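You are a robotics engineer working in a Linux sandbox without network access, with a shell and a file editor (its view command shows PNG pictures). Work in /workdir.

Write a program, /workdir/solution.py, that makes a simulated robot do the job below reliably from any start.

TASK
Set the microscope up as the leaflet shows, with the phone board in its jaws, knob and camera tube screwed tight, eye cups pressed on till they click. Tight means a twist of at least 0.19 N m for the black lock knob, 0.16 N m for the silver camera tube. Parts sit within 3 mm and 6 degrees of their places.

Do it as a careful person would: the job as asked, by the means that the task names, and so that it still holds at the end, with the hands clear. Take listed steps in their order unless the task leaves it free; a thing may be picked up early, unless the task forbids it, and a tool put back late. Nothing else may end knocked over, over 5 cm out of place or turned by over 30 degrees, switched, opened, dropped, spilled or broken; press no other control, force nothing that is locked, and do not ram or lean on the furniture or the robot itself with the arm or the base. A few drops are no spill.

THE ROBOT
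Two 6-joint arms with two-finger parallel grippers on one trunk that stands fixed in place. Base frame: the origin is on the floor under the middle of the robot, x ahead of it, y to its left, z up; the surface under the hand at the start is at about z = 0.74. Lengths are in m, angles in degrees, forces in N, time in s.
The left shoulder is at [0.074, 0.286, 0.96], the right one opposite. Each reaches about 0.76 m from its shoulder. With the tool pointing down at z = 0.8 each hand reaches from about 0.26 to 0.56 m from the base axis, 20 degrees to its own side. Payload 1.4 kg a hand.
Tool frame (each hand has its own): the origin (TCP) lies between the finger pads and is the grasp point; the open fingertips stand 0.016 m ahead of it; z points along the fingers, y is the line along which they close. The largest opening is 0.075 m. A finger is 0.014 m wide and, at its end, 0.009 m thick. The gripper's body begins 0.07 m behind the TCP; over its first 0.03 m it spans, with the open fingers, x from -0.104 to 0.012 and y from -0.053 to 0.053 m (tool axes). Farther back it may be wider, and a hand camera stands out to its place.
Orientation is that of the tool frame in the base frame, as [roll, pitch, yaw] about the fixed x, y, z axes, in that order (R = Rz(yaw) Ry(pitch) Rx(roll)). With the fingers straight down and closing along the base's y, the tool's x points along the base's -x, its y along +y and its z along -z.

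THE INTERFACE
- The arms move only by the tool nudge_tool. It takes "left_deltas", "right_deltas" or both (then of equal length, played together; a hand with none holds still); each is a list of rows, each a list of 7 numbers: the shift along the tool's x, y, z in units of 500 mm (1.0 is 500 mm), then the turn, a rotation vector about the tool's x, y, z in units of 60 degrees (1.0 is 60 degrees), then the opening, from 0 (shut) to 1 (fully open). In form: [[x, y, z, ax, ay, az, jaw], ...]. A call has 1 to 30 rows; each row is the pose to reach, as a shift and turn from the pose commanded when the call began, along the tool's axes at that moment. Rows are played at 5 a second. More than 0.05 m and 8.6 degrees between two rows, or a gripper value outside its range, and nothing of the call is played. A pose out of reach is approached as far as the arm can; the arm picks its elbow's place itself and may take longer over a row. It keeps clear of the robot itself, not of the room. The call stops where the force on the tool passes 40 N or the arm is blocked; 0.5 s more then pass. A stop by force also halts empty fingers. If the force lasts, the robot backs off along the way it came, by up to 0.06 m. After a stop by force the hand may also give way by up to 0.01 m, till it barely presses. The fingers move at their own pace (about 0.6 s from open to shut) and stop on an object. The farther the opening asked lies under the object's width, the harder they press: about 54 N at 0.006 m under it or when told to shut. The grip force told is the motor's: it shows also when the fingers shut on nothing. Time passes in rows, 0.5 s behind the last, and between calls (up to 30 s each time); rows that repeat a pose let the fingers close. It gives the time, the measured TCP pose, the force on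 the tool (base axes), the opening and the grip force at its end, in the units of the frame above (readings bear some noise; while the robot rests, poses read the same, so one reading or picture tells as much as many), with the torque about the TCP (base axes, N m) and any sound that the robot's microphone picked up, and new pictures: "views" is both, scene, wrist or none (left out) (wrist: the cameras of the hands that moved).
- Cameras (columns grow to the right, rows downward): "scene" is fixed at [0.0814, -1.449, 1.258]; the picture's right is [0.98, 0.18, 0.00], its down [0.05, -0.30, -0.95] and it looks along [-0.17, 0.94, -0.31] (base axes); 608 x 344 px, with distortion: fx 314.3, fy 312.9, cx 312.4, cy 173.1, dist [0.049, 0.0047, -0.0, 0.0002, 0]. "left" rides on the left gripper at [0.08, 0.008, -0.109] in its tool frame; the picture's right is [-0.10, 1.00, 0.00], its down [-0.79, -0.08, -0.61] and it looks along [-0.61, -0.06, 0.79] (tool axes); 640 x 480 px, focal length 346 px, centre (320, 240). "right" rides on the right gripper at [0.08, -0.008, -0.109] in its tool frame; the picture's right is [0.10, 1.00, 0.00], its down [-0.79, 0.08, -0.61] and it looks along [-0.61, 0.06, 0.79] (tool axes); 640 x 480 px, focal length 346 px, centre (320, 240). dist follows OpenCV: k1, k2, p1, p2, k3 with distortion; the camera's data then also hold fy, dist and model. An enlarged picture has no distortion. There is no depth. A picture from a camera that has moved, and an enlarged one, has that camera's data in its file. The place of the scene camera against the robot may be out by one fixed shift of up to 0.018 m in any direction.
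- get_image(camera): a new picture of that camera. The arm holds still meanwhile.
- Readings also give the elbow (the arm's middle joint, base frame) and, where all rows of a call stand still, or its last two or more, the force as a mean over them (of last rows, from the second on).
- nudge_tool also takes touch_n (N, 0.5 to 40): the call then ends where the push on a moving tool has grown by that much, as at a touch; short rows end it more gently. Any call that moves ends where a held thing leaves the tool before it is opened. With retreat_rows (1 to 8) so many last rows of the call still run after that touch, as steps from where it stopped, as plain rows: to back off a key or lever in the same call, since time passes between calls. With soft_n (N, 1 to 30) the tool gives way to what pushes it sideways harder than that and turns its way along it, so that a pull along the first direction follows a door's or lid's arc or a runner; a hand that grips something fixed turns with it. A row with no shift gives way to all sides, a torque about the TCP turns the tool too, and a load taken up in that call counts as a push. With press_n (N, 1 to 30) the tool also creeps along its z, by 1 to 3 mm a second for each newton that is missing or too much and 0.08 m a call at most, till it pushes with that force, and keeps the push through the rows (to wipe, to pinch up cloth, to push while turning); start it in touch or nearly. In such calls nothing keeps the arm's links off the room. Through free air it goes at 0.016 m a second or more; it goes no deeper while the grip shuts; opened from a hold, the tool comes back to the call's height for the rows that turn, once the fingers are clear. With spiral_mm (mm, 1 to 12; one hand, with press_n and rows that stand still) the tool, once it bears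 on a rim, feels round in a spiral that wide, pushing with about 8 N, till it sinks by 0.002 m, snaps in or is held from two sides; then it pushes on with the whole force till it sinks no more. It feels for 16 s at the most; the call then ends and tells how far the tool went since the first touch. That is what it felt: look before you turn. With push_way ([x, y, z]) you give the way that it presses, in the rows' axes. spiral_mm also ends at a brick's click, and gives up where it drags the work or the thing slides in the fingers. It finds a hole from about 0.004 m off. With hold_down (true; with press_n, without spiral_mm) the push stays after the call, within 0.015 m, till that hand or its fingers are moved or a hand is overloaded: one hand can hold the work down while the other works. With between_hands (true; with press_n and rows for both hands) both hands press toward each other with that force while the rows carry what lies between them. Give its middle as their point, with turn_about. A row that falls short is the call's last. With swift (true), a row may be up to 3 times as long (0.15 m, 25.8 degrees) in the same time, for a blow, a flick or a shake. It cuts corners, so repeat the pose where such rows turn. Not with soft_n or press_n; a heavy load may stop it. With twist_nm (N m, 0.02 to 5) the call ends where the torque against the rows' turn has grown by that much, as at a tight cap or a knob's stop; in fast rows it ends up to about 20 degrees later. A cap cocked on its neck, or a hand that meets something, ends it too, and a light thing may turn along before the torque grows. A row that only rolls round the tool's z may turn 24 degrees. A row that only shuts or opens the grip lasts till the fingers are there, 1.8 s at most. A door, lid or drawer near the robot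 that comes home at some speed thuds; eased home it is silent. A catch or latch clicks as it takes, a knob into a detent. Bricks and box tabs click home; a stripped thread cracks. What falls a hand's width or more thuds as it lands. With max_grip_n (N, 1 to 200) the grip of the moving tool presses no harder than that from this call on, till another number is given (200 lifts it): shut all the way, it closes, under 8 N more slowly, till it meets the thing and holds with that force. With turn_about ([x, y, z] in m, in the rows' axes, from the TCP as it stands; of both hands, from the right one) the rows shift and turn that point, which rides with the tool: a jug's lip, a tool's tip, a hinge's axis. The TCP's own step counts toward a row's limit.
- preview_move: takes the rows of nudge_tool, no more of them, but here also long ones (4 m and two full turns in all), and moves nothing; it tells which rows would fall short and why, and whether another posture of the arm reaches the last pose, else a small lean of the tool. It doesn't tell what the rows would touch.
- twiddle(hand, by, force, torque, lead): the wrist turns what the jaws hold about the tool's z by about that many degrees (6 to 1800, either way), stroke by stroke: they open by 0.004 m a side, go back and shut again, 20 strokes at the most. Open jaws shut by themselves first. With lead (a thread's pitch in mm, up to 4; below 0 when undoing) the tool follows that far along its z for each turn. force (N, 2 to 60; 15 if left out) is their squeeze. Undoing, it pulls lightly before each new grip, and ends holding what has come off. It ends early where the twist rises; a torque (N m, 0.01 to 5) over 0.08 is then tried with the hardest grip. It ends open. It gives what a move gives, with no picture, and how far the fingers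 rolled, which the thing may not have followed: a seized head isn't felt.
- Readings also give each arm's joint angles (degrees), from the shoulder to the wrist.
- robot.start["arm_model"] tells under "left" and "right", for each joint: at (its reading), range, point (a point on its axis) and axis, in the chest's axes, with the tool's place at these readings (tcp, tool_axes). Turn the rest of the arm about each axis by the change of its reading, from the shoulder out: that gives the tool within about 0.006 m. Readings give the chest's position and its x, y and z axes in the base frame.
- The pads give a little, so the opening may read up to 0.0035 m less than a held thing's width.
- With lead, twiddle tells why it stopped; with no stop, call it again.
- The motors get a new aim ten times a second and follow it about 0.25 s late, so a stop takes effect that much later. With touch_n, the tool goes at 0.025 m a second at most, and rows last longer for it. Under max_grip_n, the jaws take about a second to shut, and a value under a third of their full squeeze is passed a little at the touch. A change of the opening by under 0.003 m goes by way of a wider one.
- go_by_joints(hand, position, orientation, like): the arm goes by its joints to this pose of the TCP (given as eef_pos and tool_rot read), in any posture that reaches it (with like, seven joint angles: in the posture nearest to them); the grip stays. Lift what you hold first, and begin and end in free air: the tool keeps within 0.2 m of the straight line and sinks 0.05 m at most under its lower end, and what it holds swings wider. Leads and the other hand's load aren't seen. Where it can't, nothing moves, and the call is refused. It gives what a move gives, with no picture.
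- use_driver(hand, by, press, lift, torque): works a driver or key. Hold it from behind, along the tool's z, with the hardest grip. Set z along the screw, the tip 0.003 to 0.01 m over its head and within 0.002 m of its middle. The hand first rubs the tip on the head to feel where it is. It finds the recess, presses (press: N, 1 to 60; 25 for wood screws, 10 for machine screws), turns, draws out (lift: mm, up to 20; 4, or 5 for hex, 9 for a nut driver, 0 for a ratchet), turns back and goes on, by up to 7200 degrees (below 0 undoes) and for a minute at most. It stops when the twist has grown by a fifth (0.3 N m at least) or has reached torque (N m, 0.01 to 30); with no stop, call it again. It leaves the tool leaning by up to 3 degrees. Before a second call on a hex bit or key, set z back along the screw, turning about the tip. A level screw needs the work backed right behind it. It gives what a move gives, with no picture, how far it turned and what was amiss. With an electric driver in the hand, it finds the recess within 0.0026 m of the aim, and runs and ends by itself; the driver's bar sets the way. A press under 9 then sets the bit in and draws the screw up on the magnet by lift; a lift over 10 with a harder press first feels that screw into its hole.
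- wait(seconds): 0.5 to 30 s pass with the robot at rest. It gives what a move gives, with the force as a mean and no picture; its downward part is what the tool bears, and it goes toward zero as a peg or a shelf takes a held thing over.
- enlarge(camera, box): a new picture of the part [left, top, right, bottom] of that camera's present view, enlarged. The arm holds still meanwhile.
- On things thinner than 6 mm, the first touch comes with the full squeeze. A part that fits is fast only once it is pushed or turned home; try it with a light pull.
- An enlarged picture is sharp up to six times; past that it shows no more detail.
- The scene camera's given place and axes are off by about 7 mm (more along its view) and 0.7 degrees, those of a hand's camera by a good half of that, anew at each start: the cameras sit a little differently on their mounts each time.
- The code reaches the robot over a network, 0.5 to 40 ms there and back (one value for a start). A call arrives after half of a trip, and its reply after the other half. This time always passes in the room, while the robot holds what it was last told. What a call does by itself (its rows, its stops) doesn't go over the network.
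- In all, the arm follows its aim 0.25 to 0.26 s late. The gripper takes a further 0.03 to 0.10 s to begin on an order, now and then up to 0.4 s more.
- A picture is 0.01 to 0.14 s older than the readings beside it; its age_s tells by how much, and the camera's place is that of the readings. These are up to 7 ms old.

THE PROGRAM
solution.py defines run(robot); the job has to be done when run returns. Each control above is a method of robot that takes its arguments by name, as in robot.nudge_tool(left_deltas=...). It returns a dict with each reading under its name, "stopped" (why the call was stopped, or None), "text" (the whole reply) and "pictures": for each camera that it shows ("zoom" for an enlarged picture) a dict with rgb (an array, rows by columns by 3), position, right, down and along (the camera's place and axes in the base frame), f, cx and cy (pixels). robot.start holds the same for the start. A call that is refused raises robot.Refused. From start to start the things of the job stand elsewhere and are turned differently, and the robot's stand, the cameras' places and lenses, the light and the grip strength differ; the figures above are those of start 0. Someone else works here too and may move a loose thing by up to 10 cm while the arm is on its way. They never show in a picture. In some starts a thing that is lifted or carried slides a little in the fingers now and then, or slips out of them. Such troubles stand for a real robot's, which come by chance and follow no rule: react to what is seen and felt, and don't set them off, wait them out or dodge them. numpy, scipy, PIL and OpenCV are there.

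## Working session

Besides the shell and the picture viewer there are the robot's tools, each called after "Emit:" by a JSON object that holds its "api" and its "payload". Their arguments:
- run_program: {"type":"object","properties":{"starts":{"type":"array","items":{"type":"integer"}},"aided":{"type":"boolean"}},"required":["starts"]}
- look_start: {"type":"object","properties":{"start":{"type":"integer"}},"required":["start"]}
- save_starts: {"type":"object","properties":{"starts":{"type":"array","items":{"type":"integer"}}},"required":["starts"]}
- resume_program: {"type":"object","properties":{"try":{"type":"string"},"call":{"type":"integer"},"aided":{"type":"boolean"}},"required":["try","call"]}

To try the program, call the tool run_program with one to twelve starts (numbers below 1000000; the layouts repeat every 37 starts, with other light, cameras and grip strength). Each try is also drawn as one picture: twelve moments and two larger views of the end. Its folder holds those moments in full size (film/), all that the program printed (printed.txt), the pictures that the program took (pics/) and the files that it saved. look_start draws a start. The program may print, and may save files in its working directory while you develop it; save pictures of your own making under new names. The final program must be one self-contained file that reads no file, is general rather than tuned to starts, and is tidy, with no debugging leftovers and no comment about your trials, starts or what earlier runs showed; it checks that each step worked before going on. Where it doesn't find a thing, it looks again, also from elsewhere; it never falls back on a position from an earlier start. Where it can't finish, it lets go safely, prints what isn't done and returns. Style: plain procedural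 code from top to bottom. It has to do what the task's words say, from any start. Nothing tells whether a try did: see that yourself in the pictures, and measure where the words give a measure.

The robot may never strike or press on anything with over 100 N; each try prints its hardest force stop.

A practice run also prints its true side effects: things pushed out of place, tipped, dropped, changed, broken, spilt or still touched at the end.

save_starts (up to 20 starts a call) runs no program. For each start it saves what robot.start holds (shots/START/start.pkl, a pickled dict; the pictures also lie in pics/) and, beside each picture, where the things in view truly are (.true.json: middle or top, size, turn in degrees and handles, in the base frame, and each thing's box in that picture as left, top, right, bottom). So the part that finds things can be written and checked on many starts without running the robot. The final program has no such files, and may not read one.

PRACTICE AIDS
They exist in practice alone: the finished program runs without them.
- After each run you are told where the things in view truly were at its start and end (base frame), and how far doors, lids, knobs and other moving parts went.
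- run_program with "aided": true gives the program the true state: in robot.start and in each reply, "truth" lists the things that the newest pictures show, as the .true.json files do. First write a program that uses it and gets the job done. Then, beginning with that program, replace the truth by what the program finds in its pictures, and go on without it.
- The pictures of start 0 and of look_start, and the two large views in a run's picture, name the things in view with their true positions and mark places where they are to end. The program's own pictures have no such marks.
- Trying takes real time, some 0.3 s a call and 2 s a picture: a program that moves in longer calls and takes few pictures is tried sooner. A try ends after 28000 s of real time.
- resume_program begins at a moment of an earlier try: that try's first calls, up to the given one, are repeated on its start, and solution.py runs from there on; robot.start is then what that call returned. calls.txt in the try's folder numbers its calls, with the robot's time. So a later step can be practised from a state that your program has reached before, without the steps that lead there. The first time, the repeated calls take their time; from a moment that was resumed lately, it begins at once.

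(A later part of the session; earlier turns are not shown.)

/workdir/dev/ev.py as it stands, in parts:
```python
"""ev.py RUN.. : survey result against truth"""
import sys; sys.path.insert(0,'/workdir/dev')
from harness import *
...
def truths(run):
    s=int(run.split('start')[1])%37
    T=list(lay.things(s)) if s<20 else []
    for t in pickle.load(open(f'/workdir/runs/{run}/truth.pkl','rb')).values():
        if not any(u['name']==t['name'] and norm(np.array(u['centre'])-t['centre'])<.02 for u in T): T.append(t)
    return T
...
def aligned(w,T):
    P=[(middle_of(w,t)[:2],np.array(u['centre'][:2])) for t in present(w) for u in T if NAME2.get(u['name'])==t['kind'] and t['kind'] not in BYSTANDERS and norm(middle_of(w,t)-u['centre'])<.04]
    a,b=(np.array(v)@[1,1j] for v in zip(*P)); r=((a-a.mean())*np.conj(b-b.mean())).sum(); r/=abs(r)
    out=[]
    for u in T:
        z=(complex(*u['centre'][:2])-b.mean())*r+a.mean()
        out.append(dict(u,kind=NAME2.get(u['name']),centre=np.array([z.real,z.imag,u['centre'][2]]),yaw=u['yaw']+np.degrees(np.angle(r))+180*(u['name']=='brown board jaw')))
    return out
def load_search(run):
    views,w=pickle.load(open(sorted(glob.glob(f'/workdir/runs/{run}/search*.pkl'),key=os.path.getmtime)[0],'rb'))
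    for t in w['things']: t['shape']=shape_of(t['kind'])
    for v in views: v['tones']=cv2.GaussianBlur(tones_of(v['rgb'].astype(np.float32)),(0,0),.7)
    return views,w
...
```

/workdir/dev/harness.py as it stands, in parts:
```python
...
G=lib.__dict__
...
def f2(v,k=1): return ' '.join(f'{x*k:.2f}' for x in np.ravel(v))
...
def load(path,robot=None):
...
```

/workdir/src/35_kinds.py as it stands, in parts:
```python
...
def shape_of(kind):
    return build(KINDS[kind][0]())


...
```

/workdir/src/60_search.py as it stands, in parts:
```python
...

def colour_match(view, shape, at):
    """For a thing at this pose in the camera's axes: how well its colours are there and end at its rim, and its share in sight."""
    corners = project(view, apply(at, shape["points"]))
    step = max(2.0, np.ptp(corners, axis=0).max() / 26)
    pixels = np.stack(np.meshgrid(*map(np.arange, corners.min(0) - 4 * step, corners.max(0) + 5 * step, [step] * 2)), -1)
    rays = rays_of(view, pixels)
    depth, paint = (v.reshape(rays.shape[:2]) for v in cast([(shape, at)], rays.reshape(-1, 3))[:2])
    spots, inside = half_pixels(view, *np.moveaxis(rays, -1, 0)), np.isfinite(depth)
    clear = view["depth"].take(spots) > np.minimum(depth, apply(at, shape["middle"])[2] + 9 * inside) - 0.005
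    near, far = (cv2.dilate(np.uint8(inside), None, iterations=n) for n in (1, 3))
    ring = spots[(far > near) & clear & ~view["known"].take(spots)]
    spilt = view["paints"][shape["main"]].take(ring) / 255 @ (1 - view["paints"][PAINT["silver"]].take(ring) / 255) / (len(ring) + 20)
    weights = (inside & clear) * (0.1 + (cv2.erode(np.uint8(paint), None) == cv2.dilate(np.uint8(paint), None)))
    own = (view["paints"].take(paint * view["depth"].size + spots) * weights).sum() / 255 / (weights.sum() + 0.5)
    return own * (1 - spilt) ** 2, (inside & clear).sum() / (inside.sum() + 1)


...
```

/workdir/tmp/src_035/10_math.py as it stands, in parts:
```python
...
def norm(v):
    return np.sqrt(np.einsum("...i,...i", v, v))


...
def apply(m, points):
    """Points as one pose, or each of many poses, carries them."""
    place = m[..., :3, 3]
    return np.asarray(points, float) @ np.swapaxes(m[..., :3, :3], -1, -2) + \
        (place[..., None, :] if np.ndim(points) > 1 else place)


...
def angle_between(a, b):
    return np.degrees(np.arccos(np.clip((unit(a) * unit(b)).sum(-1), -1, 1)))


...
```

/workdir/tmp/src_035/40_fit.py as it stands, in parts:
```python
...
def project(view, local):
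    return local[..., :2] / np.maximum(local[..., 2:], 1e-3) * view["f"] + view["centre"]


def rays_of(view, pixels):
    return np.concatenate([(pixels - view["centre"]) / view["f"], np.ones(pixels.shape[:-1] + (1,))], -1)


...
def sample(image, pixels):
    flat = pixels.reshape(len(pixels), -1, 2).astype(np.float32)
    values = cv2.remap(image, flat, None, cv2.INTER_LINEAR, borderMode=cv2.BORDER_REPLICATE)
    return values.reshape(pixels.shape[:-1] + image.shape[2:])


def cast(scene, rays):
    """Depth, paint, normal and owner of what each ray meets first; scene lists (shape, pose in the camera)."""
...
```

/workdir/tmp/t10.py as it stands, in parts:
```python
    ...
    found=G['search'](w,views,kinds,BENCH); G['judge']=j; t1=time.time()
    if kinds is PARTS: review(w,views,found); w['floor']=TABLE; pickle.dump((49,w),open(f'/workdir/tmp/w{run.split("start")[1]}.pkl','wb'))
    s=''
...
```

```bash
cd /workdir; cat > tmp/t24.py <<'E'
import sys; sys.path.insert(0,'/workdir/dev')
from ev import *
def shade(view,shape,at):
    corners = project(view, apply(at, shape["points"]))
    pixels = np.stack(np.meshgrid(*map(np.arange, corners.min(0)//1, corners.max(0)+1, [1.0] * 2)), -1)
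    depth,paint,normal,_=cast([(shape, at)], rays_of(view,pixels).reshape(-1, 3))
    ok=cv2.erode(np.uint8((paint==shape['main'])&np.isfinite(depth)).reshape(pixels.shape[:2]),None,iterations=2).ravel()>0
    N=cv2.GaussianBlur(np.float32(normal@view['camera'][:3,:3].T).reshape(*pixels.shape[:2],3),(0,0),1.1).reshape(-1,3)[ok]
    b=sample(view['tones'],pixels)[...,0].ravel()[ok]
    if ok.sum()<30: return 0,0
    b=b-b.mean(); N=N-N.mean(0); c=np.linalg.solve(N.T@N+np.eye(3)*.01*len(b),N.T@b)
    return (N[:,2]@b)/(norm(N[:,2])*norm(b)+1e-6), np.sqrt(max(1-((b-N@c)**2).sum()/(b@b),0))
for run in sys.argv[1:]:
    views,w=load_search(run); w1=load(f'/workdir/tmp/w{run.split("start")[1]}.pkl')[1]; T=aligned(w1,truths(run))
    for t,u in zip(w['things'],w1['things']):
        if t['kind']!='jaw' and t['lost']: t.update(at=u['at'],lost=u['lost'])
    log=[]; j=G['judge']; cm=G['colour_match']; cur=[]
    def cc(view,shape,at):
        r=cm(view,shape,at); cur.append((r[0],*shade(view,shape,at),r[1])); return r
    G['colour_match']=cc
    def jj(w,views,kind,at,*a):
        cur.clear(); r=j(w,views,kind,at,*a); c=np.array(cur)
        log.append((r[0],apply(r[1],shape_of(kind)['middle']),angle_between(r[1][:3,2],UP),np.average(c[:,:3],0,c[:,3]**2+1e-6))); return r
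    G['judge']=jj; G['search'](w,views,['jaw'],BENCH); G['judge']=j; G['colour_match']=cm
    for u in [u for u in T if u['kind']=='jaw']:
        print(run[9:],'true',u['tilt'],' | '.join(f"{l[2]:.0f}: {f2(l[0])} {f2(l[3])}".replace('0.','.') for l in sorted(log,key=lambda l:-l[0]) if norm(l[1]-u['centre'])<.02)[:150])
E
python tmp/t24.py 038_start{1,6,8,11,13} > tmp/o1.txt & python tmp/t24.py 038_start{14,16,17,18,19}; wait; cat tmp/o1.txt
```

```text
14 true 90 89: .67 .91 .87 .86 | 91: .45 .89 .51 .51 | 41: .41 .89 .22 .38 | 41: .37 .89 .34 .42
14 true 90 90: .74 .96 .85 .88 | 86: .54 .95 .45 .47 | 12: .46 .94 .31 .39 | 34: .38 .92 .51 .59
16 true 0 1: .55 .98 .76 .77 | 41: .45 .91 .05 .61 | 31: .43 .92 .55 .65 | 9: .43 .91 .04 .57
16 true 0 18: .51 .91 .68 .69 | 22: .43 .78 .46 .49 | 9: .24 .59 -.12 .56 | 24: .10 .40 .78 .87
17 true 0 1: .65 .98 .84 .86 | 84: .58 .96 .45 .45 | 36: .52 .93 .63 .70 | 23: .39 .93 -.18 .50
17 true 0 1: .69 .98 .83 .82 | 39: .48 .87 -.12 .50 | 46: .38 .89 .05 .45 | 3: .34 .78 -.18 .51
18 true 0 4: .64 .98 .77 .78 | 42: .44 .96 .35 .60 | 35: .42 .90 .68 .73 | 9: .37 .94 .32 .52
18 true 0 1: .62 .97 .91 .92 | 43: .43 .96 .04 .48 | 6: .41 .93 .34 .55 | 99: .38 .87 .40 .43
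19 true 35 24: .34 .89 .58 .65 | 25: .32 .85 .22 .60 | 0: .20 .73 .47 .52
19 true 0 4: .63 .97 .68 .70 | 4: .47 .92 .47 .63 | 27: .43 .93 .15 .32 | 44: .42 .92 .41 .57 | 41: .37 .79 .13 .72
1 true 0 18: .60 .97 .45 .49 | 39: .59 .96 -.10 .67 | 93: .56 .96 .42 .32 | 20: .56 .94 .39 .50 | 52: .55 .97 -.02 .52 | 19: .50 .97 -.29 .44 | 23: .41 .90 -.1
1 true 0 2: .59 .95 .79 .82
6 true 0 4: .57 .98 .57 .72 | 81: .52 .94 .49 .49 | 42: .50 .91 -.04 .60 | 39: .40 .91 .45 .63 | 16: .39 .89 -.10 .48
6 true 0 2: .50 .95 .85 .88 | 4: .34 .83 .13 .50 | 35: .30 .82 .54 .76
8 true 0 7: .49 .89 .79 .80 | 49: .35 .78 .25 .42 | 15: .25 .75 .07 .39
8 true 0 1: .68 .98 .81 .82 | 4: .52 .94 -.14 .52 | 43: .51 .92 -.17 .52 | 87: .48 .90 .44 .58 | 29: .44 .93 .36 .61
11 true 0 2: .54 .95 .91 .92 | 39: .38 .87 .66 .77 | 23: .37 .83 .44 .46 | 9: .37 .90 .52 .67 | 42: .35 .87 .62 .73
11 true 0 1: .63 .98 .87 .86 | 48: .45 .90 .46 .61 | 39: .43 .81 .23 .56
13 true 28 28: .55 .95 .69 .90 | 44: .34 .80 .14 .45 | 27: .32 .80 -.07 .51
13 true 0 2: .56 .98 .88 .88 | 42: .44 .94 .31 .50 | 34: .43 .90 .61 .66 | 87: .35 .88 .48 .49 | 6: .34 .84 .12 .55
```

```bash
cd /workdir && wc -l src/*.py dev/*.py
```

```text
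   164 src/10_math.py
   120 src/20_mesh.py
   118 src/30_parts.py
   104 src/35_kinds.py
   218 src/40_fit.py
   233 src/50_world.py
   348 src/60_search.py
   351 src/70_plan.py
   220 src/80_move.py
   450 src/85_work.py
    51 src/90_run.py
    16 dev/at.py
     4 dev/build.py
    27 dev/c1.py
    30 dev/c2.py
    15 dev/c3.py
    13 dev/c4.py
    15 dev/crop.py
     2 dev/ed.py
    42 dev/ev.py
   104 dev/harness.py
    66 dev/k.py
    30 dev/kin0.py
    27 dev/lay.py
    15 dev/lg.py
    68 dev/lib.py
    32 dev/m1.py
    78 dev/m2.py
    71 dev/m3.py
    46 dev/meas.py
    16 dev/mock.py
    23 dev/sheet.py
    28 dev/show.py
    73 dev/sim.py
    56 dev/survey0.py
    29 dev/why.py
    86 dev/x1.py
    17 dev/x2.py
    22 dev/x3.py
    22 dev/x4.py
    17 dev/x5.py
  3467 total
```

```bash
cd /workdir && cat src/10_math.py src/35_kinds.py src/50_world.py
```

```text
import functools
import itertools

import cv2
import numpy as np
from scipy.spatial import ConvexHull
from scipy.spatial.transform import Rotation

# ----------------------------------------------------------------------------------------------
# Poses (4 x 4 matrices, metres) and the arms' kinematics (degrees)
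# ----------------------------------------------------------------------------------------------

MM = 0.001
TABLE = 0.74
UP = np.array([0.0, 0.0, 1.0])
HANDS = ("left", "right")
SIDE = {"left": 1, "right": -1}
JOINT_LOW = np.array([-100.0, -88.0, 26.0, -88.0, 20.0, -118.0])
JOINT_HIGH = np.array([100.0, 118.0, 175.0, 88.0, 160.0, 118.0])
UPPER_ARM, FOREARM, WRIST_LINK = 0.264, np.array([0.245, 0.0, 0.06]), 0.074
WRIST_TO_TCP = np.array([0.1663, 0.0, -0.044])
NO_LOAD = (0.0, 0.0, 0.0, 0.0)


def norm(v):
    return np.sqrt(np.einsum("...i,...i", v, v))


def unit(v):
    v = np.asarray(v, float)
    return v / np.maximum(norm(v), 1e-12)[..., None]


def pose(rotation=None, place=(0, 0, 0)):
    place = np.asarray(place, float)
    m = np.zeros(np.broadcast_shapes(place.shape[:-1], np.shape(rotation)[:-2]) + (4, 4))
    m[..., :3, :3] = np.eye(3) if rotation is None else rotation
    m[..., :3, 3] = place
    m[..., 3, 3] = 1
    return m


def shift(x=0.0, y=0.0, z=0.0):
    return pose(None, np.stack(np.broadcast_arrays(x, y, z), -1))


def mm(x=0.0, y=0.0, z=0.0):
    return shift(x * MM, y * MM, z * MM)


def crosser(v):
    return np.array([[0, -v[2], v[1]], [v[2], 0, -v[0]], [-v[1], v[0], 0]])


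def turn(axis, degrees):
    k = crosser(np.eye(3)["xyz".index(axis)] if isinstance(axis, str) else unit(axis))
    a = np.radians(degrees)[..., None, None]
    return pose(np.eye(3) + np.sin(a) * k + (1 - np.cos(a)) * (k @ k))


def inverse(m):
    back = np.swapaxes(m[..., :3, :3], -1, -2)
    return pose(back, -(back @ m[..., :3, 3:])[..., 0])


def apply(m, points):
    """Points as one pose, or each of many poses, carries them."""
    place = m[..., :3, 3]
    return np.asarray(points, float) @ np.swapaxes(m[..., :3, :3], -1, -2) + \
        (place[..., None, :] if np.ndim(points) > 1 else place)


def from_twist(twist):
    return pose(cv2.Rodrigues(np.array(twist[3:], float))[0], twist[:3])


def to_twist(m):
    return np.r_[m[:3, 3], Rotation.from_matrix(m[:3, :3]).as_rotvec()]


def adjoint(m):
    """Turns a small motion in the axes of a pose into the same motion in the axes around it."""
    a = np.zeros((6, 6))
    a[:3, :3] = a[3:, 3:] = m[:3, :3]
    a[:3, 3:] = crosser(m[:3, 3]) @ m[:3, :3]
    return a


def angle_of(m):
    return np.degrees(np.arccos(np.clip((m[..., 0, 0] + m[..., 1, 1] + m[..., 2, 2] - 1) / 2, -1, 1)))


def angle_between(a, b):
    return np.degrees(np.arccos(np.clip((unit(a) * unit(b)).sum(-1), -1, 1)))


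def heading(m):
    return np.degrees(np.arctan2(m[1, 0], m[0, 0]))


def shoulder_of(hand):
    return shift(0.06, 0.3 * SIDE[hand], 0.96)


def link_frames(hand, q):
    """The frames of the six links and of the tool, for one or many sets of joint angles."""
    s, q = SIDE[hand], np.moveaxis(np.asarray(q, float), -1, 0)
    steps = (shoulder_of(hand) @ turn("z", -s * q[0]),
             shift(0.02) @ turn("y", q[1]),
             shift(z=UPPER_ARM) @ turn("y", q[2] - 90),
             shift(*FOREARM) @ turn("y", q[3]),
             shift(WRIST_LINK) @ turn("z", s * (q[4] - 90)),
             turn("x", -s * q[5]),
             shift(*WRIST_TO_TCP) @ turn("y", 90))
    frames = [steps[0]]
    for step in steps[1:]:
        frames.append(frames[-1] @ step)
    return frames


def forward(hand, q):
    return link_frames(hand, q)[-1]


def joint_motions(hand, q):
    """The motion that a radian of each joint gives, as columns in the base frame, and the links' frames."""
    s, f = SIDE[hand], np.array(link_frames(hand, q))
    axes = np.array([-s * f[0, :3, 2], f[1, :3, 1], f[2, :3, 1], f[3, :3, 1], s * f[4, :3, 2], -s * f[5, :3, 0]])
    return np.c_[np.cross(f[:6, :3, 3], axes), axes].T, f


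def weight_torques(hand, q, load=NO_LOAD):
    """The torques (N m) that the arm's own weight and a load (kg, and its centre in the tool's frame) put on the joints."""
    motions, f = joint_motions(hand, q)
    masses = ((1, 1.4, f[1:3, :3, 3].mean(0)), (2, 1.0, f[2:4, :3, 3].mean(0)), (3, 0.5, f[4, :3, 3]),
              (5, 0.9, apply(f[6], [-0.04, 0, -0.1])), (5, load[0], apply(f[6], load[1:])))
    return sum((np.arange(6) <= last) * (np.r_[-UP, np.cross(at, -UP)] @ motions) * 9.81 * kg for last, kg, at in masses)


def joints_for(hand, tools):
    """Joint angles for one or many tool poses; a pose out of reach gives a straight elbow."""
    s = SIDE[hand]
    rot = tools[..., :3, :3]
    wrist = tools[..., :3, 3] + rot @ [WRIST_TO_TCP[2], 0, -WRIST_TO_TCP[0]] - shoulder_of(hand)[:3, 3]
    swing = np.arctan2(wrist[..., 1], wrist[..., 0])
    cos, sin = np.cos(swing)[..., None], np.sin(swing)[..., None]
    out = cos * rot[..., 0, :] + sin * rot[..., 1, :]
    across = cos * rot[..., 1, :] - sin * rot[..., 0, :]
    yaw = np.arcsin(np.clip(across[..., 2], -1, 1))
    pitch = (np.arctan2(-rot[..., 2, 2], out[..., 2]) + np.pi / 2) % (2 * np.pi) - np.pi / 2
    roll = np.arctan2(across[..., 0], across[..., 1])
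    r = np.hypot(wrist[..., 0], wrist[..., 1]) - 0.02 - WRIST_LINK * np.cos(pitch)
    h = wrist[..., 2] + WRIST_LINK * np.sin(pitch)
    d, a, b = np.maximum(np.hypot(r, h), 1e-3), UPPER_ARM, norm(FOREARM)
    bend = np.arccos(np.clip((d * d - a * a - b * b) / (2 * a * b), -1, 1))
    shoulder = np.arctan2(r, h) - np.arccos(np.clip((a * a + d * d - b * b) / (2 * a * d), -1, 1))
    elbow = bend + np.arctan2(FOREARM[2], FOREARM[0])
    return np.degrees(np.stack([-s * swing, shoulder, elbow, pitch - shoulder - elbow + np.pi / 2,
                                np.pi / 2 + s * yaw, -s * roll], -1))


def slack_of(q):
    """How many degrees joint angles keep from the arm's limits and from its stretched postures."""
    return np.minimum(q - JOINT_LOW, JOINT_HIGH - q).min(-1)


# The tray's holes: the kinds that can stand in each, its place, its half sizes and how high such a thing's foot is.
TRAY_HOLES = [(("column",), (0, 85), (15.4, 12.4), 5)] + [(("lamp",), (x, 85), (6.4, 6.4), 5) for x in (-80, 80)] + \
    [(("eyepiece", "camera"), (x, 0), (11.9, 0), 5) for x in (-80, 0, 80)] + \
    [(("jaw",), (x, -80), (4.3, 4.3), 12) for x in (-45, 45)]
STAND_HEIGHT = 12


def tray_pieces():
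    return [block(110, 115, 0, 21, "foam")] + \
        [patch(*half, 21, "black", mm(*at), sides=0 if half[1] else 16) for _, at, half, _ in TRAY_HOLES]


# How dark the leaflet's panels are, row by row from the top, in squares of 15 mm.
LEAFLET_INK = """
    0101331112201430012100101110 0000111011101100001000010110 0013101110132201232011100210
    0489524441356425552145202320 0366213322433443242244114541 0000110001123233332100012321
    1101641134201641034201231142 0000110231000013210000010110 1043012631043005720021002510
    1066013531032003530022401420 1233024541133014442445523451 2444222321134111211454424431
    1401442133001340001124554100 0100110011002884000019999200 0133212220000894000018999200
    0045412352002797100008999200 0035511553016786100008899200 1124421443111231111113333111"""
SHEET = turn("x", 60.5) @ mm(0, 156)


def leaflet_pieces():
    return [filling(block(210, 150, -4, 0, "white", SHEET), block(215, 156, -130, 4, "white", SHEET))]


def carton_pieces():
    return [block(150, 90, 0, 170, "card"), patch(125, 55, 90, "white", mm(8, 0, 85) @ turn("x", 90))]


def box_pieces():
    return [filling(block(55, 65, 0, 70, "slate", bevel=2, corner=5, steps=2), block(66, 76, 0, 80, "slate")),
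            block(42, 30, 70, 71, "white", mm(0, -60))]


def stand_pieces():
    return [block(41, 24, 0, 4, "silver"), block(25, 7, 4, STAND_HEIGHT, "silver")]


# For each kind: its pieces, into how many turns about its own z it looks the same, and its mass in kg.
ROUND = 24
KINDS = {
    "base": (base_pieces, 1, 1.5), "tray": (tray_pieces, 1, 0), "leaflet": (leaflet_pieces, 1, 0),
    "carton": (carton_pieces, 1, 0), "box": (box_pieces, 1, 0), "stand": (stand_pieces, 2, 0),
    "plate": (plate_pieces, 2, 0.07), "jaw": (jaw_pieces, 1, 0.02), "board": (board_pieces, 1, 0.01),
    "lamp": (lamp_pieces, 1, 0.04), "column": (column_pieces, 2, 0.24), "sleeve": (sleeve_pieces, 2, 0.09),
    "arm": (arm_pieces, 1, 0.25), "knob": (knob_pieces, ROUND, 0.03), "body": (body_pieces, 1, 0.64),
    "tube": (tube_pieces, ROUND, 0.03), "camera": (camera_pieces, ROUND, 0.06),
    "eyepiece": (eyepiece_pieces, ROUND, 0.04), "cup": (cup_pieces, ROUND, 0.01),
}
BYSTANDERS = ("leaflet", "carton", "box")
LANDMARKS = set(KINDS) - {"stand", *BYSTANDERS}
TOP_HEAVY = ("jaw", "lamp")
PAIRS = ("jaw", "lamp", "eyepiece", "cup")


@functools.cache
def shape_of(kind):
    return build(KINDS[kind][0]())


@functools.cache
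def fingers_at(tenths):
    return build(finger_pieces(tenths * MM / 10))


@functools.cache
def palm_shape():
    return build(palm_pieces())


@functools.cache
def trunk_shape():
    return build([block(162, 440, 800, 840, "hand")])


def likenesses(kind):
    """The turns about its own z that leave a thing looking the same."""
    return turn("z", np.arange(KINDS[kind][1]) * 360 / KINDS[kind][1])


@functools.cache
def rest_poses(kind):
    """The ways in which a thing can lie on a flat surface, upright first, and by how many degrees each stands a tip."""
    shape, centre = shape_of(kind), shape_of(kind)["centre"]
    planes = np.unique(ConvexHull(shape["points"]).equations.round(5), axis=0)
    heights = -planes[:, :3] @ centre - planes[:, 3]
    downs, rests, firmness = [], [], []
    for k in np.argsort(planes[:, 2] + heights * 1e-3):
        down = unit(planes[k, :3])
        others = planes[angle_between(planes[:, :3], down) > 0.5]
        slants = np.sin(np.radians(angle_between(others[:, :3], down)))
        margin = (-(others[:, :3] @ (centre + down * heights[k]) + others[:, 3]) / np.maximum(slants, 1e-6)).min()
        if margin > -1e-5 and all(angle_between(likenesses(kind)[:, :3, :3] @ down, old).min() > 12 for old in downs):
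            downs.append(down)
            axis = np.cross(down, -UP)
            lying = turn(axis if norm(axis) > 1e-4 else "x", angle_between(down, -UP))
            middle = apply(lying, shape["middle"])
            rests.append(shift(-middle[0], -middle[1], -apply(lying, shape["points"])[:, 2].min()) @ lying)
            firmness.append(np.degrees(np.arctan2(margin, heights[k])))
    return rests, firmness


# ----------------------------------------------------------------------------------------------
# The world as believed: one Kalman filter over the arms' errors and the poses of all things
# ----------------------------------------------------------------------------------------------

# An arm's share of the filter: joint offsets, the joints' give under weight, errors of the present posture,
# the camera's seat on its mount and the arm's seat on the trunk. Each thing has six slots, in its own axes.
OFFSET, GIVE, DRIFT, MOUNT, SEAT = (slice(k, k + 6) for k in range(0, 30, 6))
ARM_SLOTS = 30
DRIFT_SD = np.radians([0.15, 0.12, 0.12, 0.16, 0.22, 0.25])
LAG = np.array([0.33, 0.42, 0.3, 1.0, 0.8, 0.7])  # degrees by which friction makes each unloaded joint trail its aim
ARM_MEAN = np.radians(np.r_[np.zeros(6), 0, 0.05, 0.06, 0.7, 1.1, 1.0, np.zeros(12), 0, 0, 0, 0, -1, 0])
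ARM_SD = np.r_[np.radians([2.2] * 6), np.radians([1e-3, 0.06, 0.06, 0.25, 0.3, 0.3]), DRIFT_SD,
               0.0023, 0.0023, 0.005, np.radians([0.3] * 3), 0.006, 0.005, 0.005, np.radians([0.3, 0.5, 1e-3])]


def spread_of(across, up, tilt, spin):
    """A covariance from standard deviations in mm and degrees, about a vertical axis."""
    return np.diag(np.r_[np.array([across, across, up]) * MM, np.radians([tilt, tilt, spin])] ** 2)


def upright_spread(shape, at, *sizes):
    """Such a covariance about a thing's middle, in the thing's own axes."""
    to_own = adjoint(inverse(at) @ pose(None, apply(at, shape["middle"])))
    return to_own @ spread_of(*sizes) @ to_own.T


def tool_read(reading, hand):
    return pose(Rotation.from_euler("xyz", reading[hand + "_tool_rot"], degrees=True).as_matrix(), reading[hand + "_eef_pos"])


def camera_read(picture):
    u, _, v = np.linalg.svd(np.array([picture["right"], picture["down"], picture["along"]]).T)
    return pose(u @ v, picture["position"])


def new_world(robot):
    kinds = [*KINDS, *PAIRS]
    things = [{"slot": 2 * ARM_SLOTS + 6 * k, "kind": kind, "shape": shape_of(kind), "at": np.eye(4), "on": None,
               "lost": True, "fitted": False, "sunk": 0.0} for k, kind in enumerate(kinds)]
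    world = {"robot": robot, "things": things, "floor": TABLE, "clicked": False,
             "spread": np.diag(np.r_[ARM_SD, ARM_SD, np.zeros(6 * len(kinds))] ** 2)}
    for k, hand in enumerate(HANDS):
        tool = tool_read(robot.start, hand)
        q = joints_for(hand, tool)
        world[hand] = {"slot": k * ARM_SLOTS, "errors": ARM_MEAN.copy(), "read": q, "aim": q, "jaw": 1.0,
                       "width": robot.start[hand + "_width"], "load": NO_LOAD, "droop": np.zeros(6), "adrift": True, "failures": [], "lag": LAG.copy(),
                       "mount": inverse(tool) @ camera_read(robot.start["pictures"][hand])}
    return world


def slots(owner, part=slice(0, 6)):
    return slice(owner["slot"] + part.start, owner["slot"] + part.stop)


def joint_errors(world, hand, q):
    """By how many degrees the joints truly stand beyond their readings."""
    arm = world[hand]
    errors = arm["errors"]
    return np.degrees(errors[OFFSET] + errors[DRIFT] + errors[GIVE] * weight_torques(hand, q, arm["load"]))


def true_joints(world, hand):
    return world[hand]["read"] + joint_errors(world, hand, world[hand]["read"])


def seat_of(world, hand):
    """The small motion that takes the arm from where it is built to where it truly is."""
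    return shoulder_of(hand) @ from_twist(world[hand]["errors"][SEAT]) @ inverse(shoulder_of(hand))


def tool_of(world, hand):
    return seat_of(world, hand) @ forward(hand, true_joints(world, hand))


def mount_of(world, hand):
    return world[hand]["mount"] @ from_twist(world[hand]["errors"][MOUNT])


def camera_of(world, hand):
    return tool_of(world, hand) @ mount_of(world, hand)


def place_of(world, thing):
    """The pose in the base frame of a tool, or of a thing, whose own pose is kept relative to what it is on."""
    if thing in HANDS:
        return tool_of(world, thing)
    return place_of(world, thing["on"]) @ thing["at"] if thing["on"] else thing["at"]


def motion_of(world, thing):
    """How a tool or a thing moves, in its own axes, with the filter's values."""
    motion = np.zeros((6, len(world["spread"])))
    if thing in HANDS:
        arm, back = world[thing], inverse(tool_of(world, thing))
        joints = adjoint(back @ seat_of(world, thing)) @ joint_motions(thing, true_joints(world, thing))[0]
        motion[:, slots(arm, SEAT)] = adjoint(back @ shoulder_of(thing))
        motion[:, slots(arm, OFFSET)] = motion[:, slots(arm, DRIFT)] = joints
        motion[:, slots(arm, GIVE)] = joints * weight_torques(thing, arm["read"], arm["load"])
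        return motion
    if thing["on"]:
        motion = adjoint(inverse(thing["at"])) @ motion_of(world, thing["on"])
    motion[:, slots(thing)] = np.eye(6)
    return motion


def camera_motion(world, hand):
    motion = adjoint(inverse(mount_of(world, hand))) @ motion_of(world, hand)
    motion[:, slots(world[hand], MOUNT)] = np.eye(6)
    return motion


def present(world, *kinds):
    """The things whose places are known, of all kinds or of these."""
    return [thing for thing in world["things"] if thing["kind"] in (kinds or KINDS) and not any(t["lost"] for t in stack_under(thing))]


def stack_under(thing):
    """A thing, what it is on, and so on down."""
    return [thing] + (stack_under(thing["on"]) if thing["on"] and thing["on"] not in HANDS else [])


def middle_of(world, thing):
    return apply(place_of(world, thing), thing["shape"]["middle"])


def put_thing(world, thing, at, spread, on=None):
    """Forgets what was known of a thing's pose and begins anew."""
    thing.update(at=at, on=on, lost=False)
    world["spread"][slots(thing)] = world["spread"][:, slots(thing)] = 0
    world["spread"][slots(thing), slots(thing)] = spread


def hand_over(world, thing, on):
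    """From now on a thing rides on this hand or thing, or on none, from where it is believed to be."""
    place, motion = place_of(world, thing), motion_of(world, thing)
    thing.update(on=on, at=inverse(place_of(world, on)) @ place if on else place)
    if on:
        motion -= adjoint(inverse(thing["at"])) @ motion_of(world, on)
    world["spread"][slots(thing)] = motion @ world["spread"]
    world["spread"][:, slots(thing)] = world["spread"] @ motion.T


def suppose(world, thing, at, spread):
    """Takes in that a thing must be near this pose, as far as the spread, in the pose's axes, says."""
    motion = np.zeros((6, len(world["spread"])))
    motion[:, slots(thing)] = np.eye(6)
    before = world["spread"][slots(thing), slots(thing)]
    learn(world, motion, np.linalg.inv(spread), before @ np.linalg.solve(before + spread, to_twist(inverse(thing["at"]) @ at)))


def loosen(world, thing, *sizes):
    """Admits that a thing may have moved by so much."""
    spread = upright_spread(thing["shape"], place_of(world, thing), *sizes)
    world["spread"][slots(thing), slots(thing)] += spread


def note_joints(world, hand, q):
    """Takes over a new reading; the errors of the old posture fade with the distance gone."""
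    arm = world[hand]
    gone = np.abs(q - arm["read"])
    kept = np.exp(-gone.max() / 90) * (1 - 0.25 * np.minimum(gone, 1))
    drift = slots(arm, DRIFT)
    arm["read"] = q
    arm["errors"][DRIFT] *= kept
    world["spread"][drift] *= kept[:, None]
    world["spread"][:, drift] *= kept
    world["spread"][drift, drift] += np.diag((1 - kept ** 2) * DRIFT_SD ** 2)


def learn(world, motion, information, moved):
    """The filter's step for a measured small motion, which already allows for what was known before."""
    spread = world["spread"]
    link = spread @ motion.T
    before = motion @ link
    change = link @ np.linalg.solve(before + np.eye(6) * 1e-12, moved)
    spread -= link @ np.linalg.solve(np.eye(6) + information @ before, information) @ link.T
    world["spread"] = (spread + spread.T) / 2
    for hand in HANDS:
        world[hand]["errors"] += change[slots(world[hand], slice(0, ARM_SLOTS))]
    for thing in world["things"]:
        thing["at"] = thing["at"] @ from_twist(change[slots(thing)])


def scene_of(world, view, things):
    """These things, then the hand that took the picture and the robot's trunk, in the axes of the camera."""
    back, tool = inverse(view["camera"]), inverse(mount_of(world, view["hand"]))
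    return [(thing["shape"], back @ place_of(world, thing)) for thing in things] + \
        [(fingers_at(round(view["width"] / MM * 10)), tool), (palm_shape(), tool), (trunk_shape(), back)]


def in_sight(view, shape, at):
    """The radius in pixels at which a thing shows, or 0."""
    middle = apply(at, shape["middle"])
    size = view["f"] * shape["radius"] / max(middle[2], 0.02)
    return size * (middle[2] > 0.02 and in_frame(view, project(view, middle), -size))


def study(world, view, first=(), others=True):
    """Fits the things in a picture one by one and learns from each; gives the fits by the things' slots."""
    hand, fits = view["hand"], {}
    view["camera"] = camera_of(world, hand)
    things = [t for t in present(world) if in_sight(view, t["shape"], inverse(view["camera"]) @ place_of(world, t))]
    distance = [norm(middle_of(world, t) - view["camera"][:3, 3]) for t in things]
    wanted = [k for k, t in enumerate(things) if t in first]
    rest = [k for k in np.argsort(distance) if others and k not in wanted and distance[k] < 0.5 and
            things[k]["kind"] in LANDMARKS and things[k]["on"] not in HANDS]
    for k in sorted(wanted + rest[:5], key=lambda k: -things[k]["shape"]["radius"]):
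        thing, scene = things[k], scene_of(world, view, things)
        motion = motion_of(world, thing) - adjoint(inverse(scene[k][1])) @ camera_motion(world, hand)
        fit = fits[thing["slot"]] = match(view, scene, k, motion @ world["spread"] @ motion.T + np.eye(6) * 1e-12)
        if believable(fit) and (k in wanted or fit["surprise"] < 3.5):
            learn(world, motion, fit["information"], fit["moved"])
            view["camera"] = camera_of(world, hand)
    return fits


def believable(fit):
    return fit is not None and fit["fit"] > 0.45 and fit["surprise"] < 6 and fit["length"] > 50


def study_fingers(world, view):
    """The fingers in a picture tell where its camera sits on the hand."""
    hand = view["hand"]
    view["camera"] = camera_of(world, hand)
    scene = scene_of(world, view, [])
    motion = np.zeros((6, len(world["spread"])))
    motion[:, slots(world[hand], MOUNT)] = -adjoint(inverse(scene[0][1]))
    fit = match(view, scene, 0, motion @ world["spread"] @ motion.T, 400)
    if believable(fit):
        learn(world, motion, fit["information"], fit["moved"])
    return fit
```

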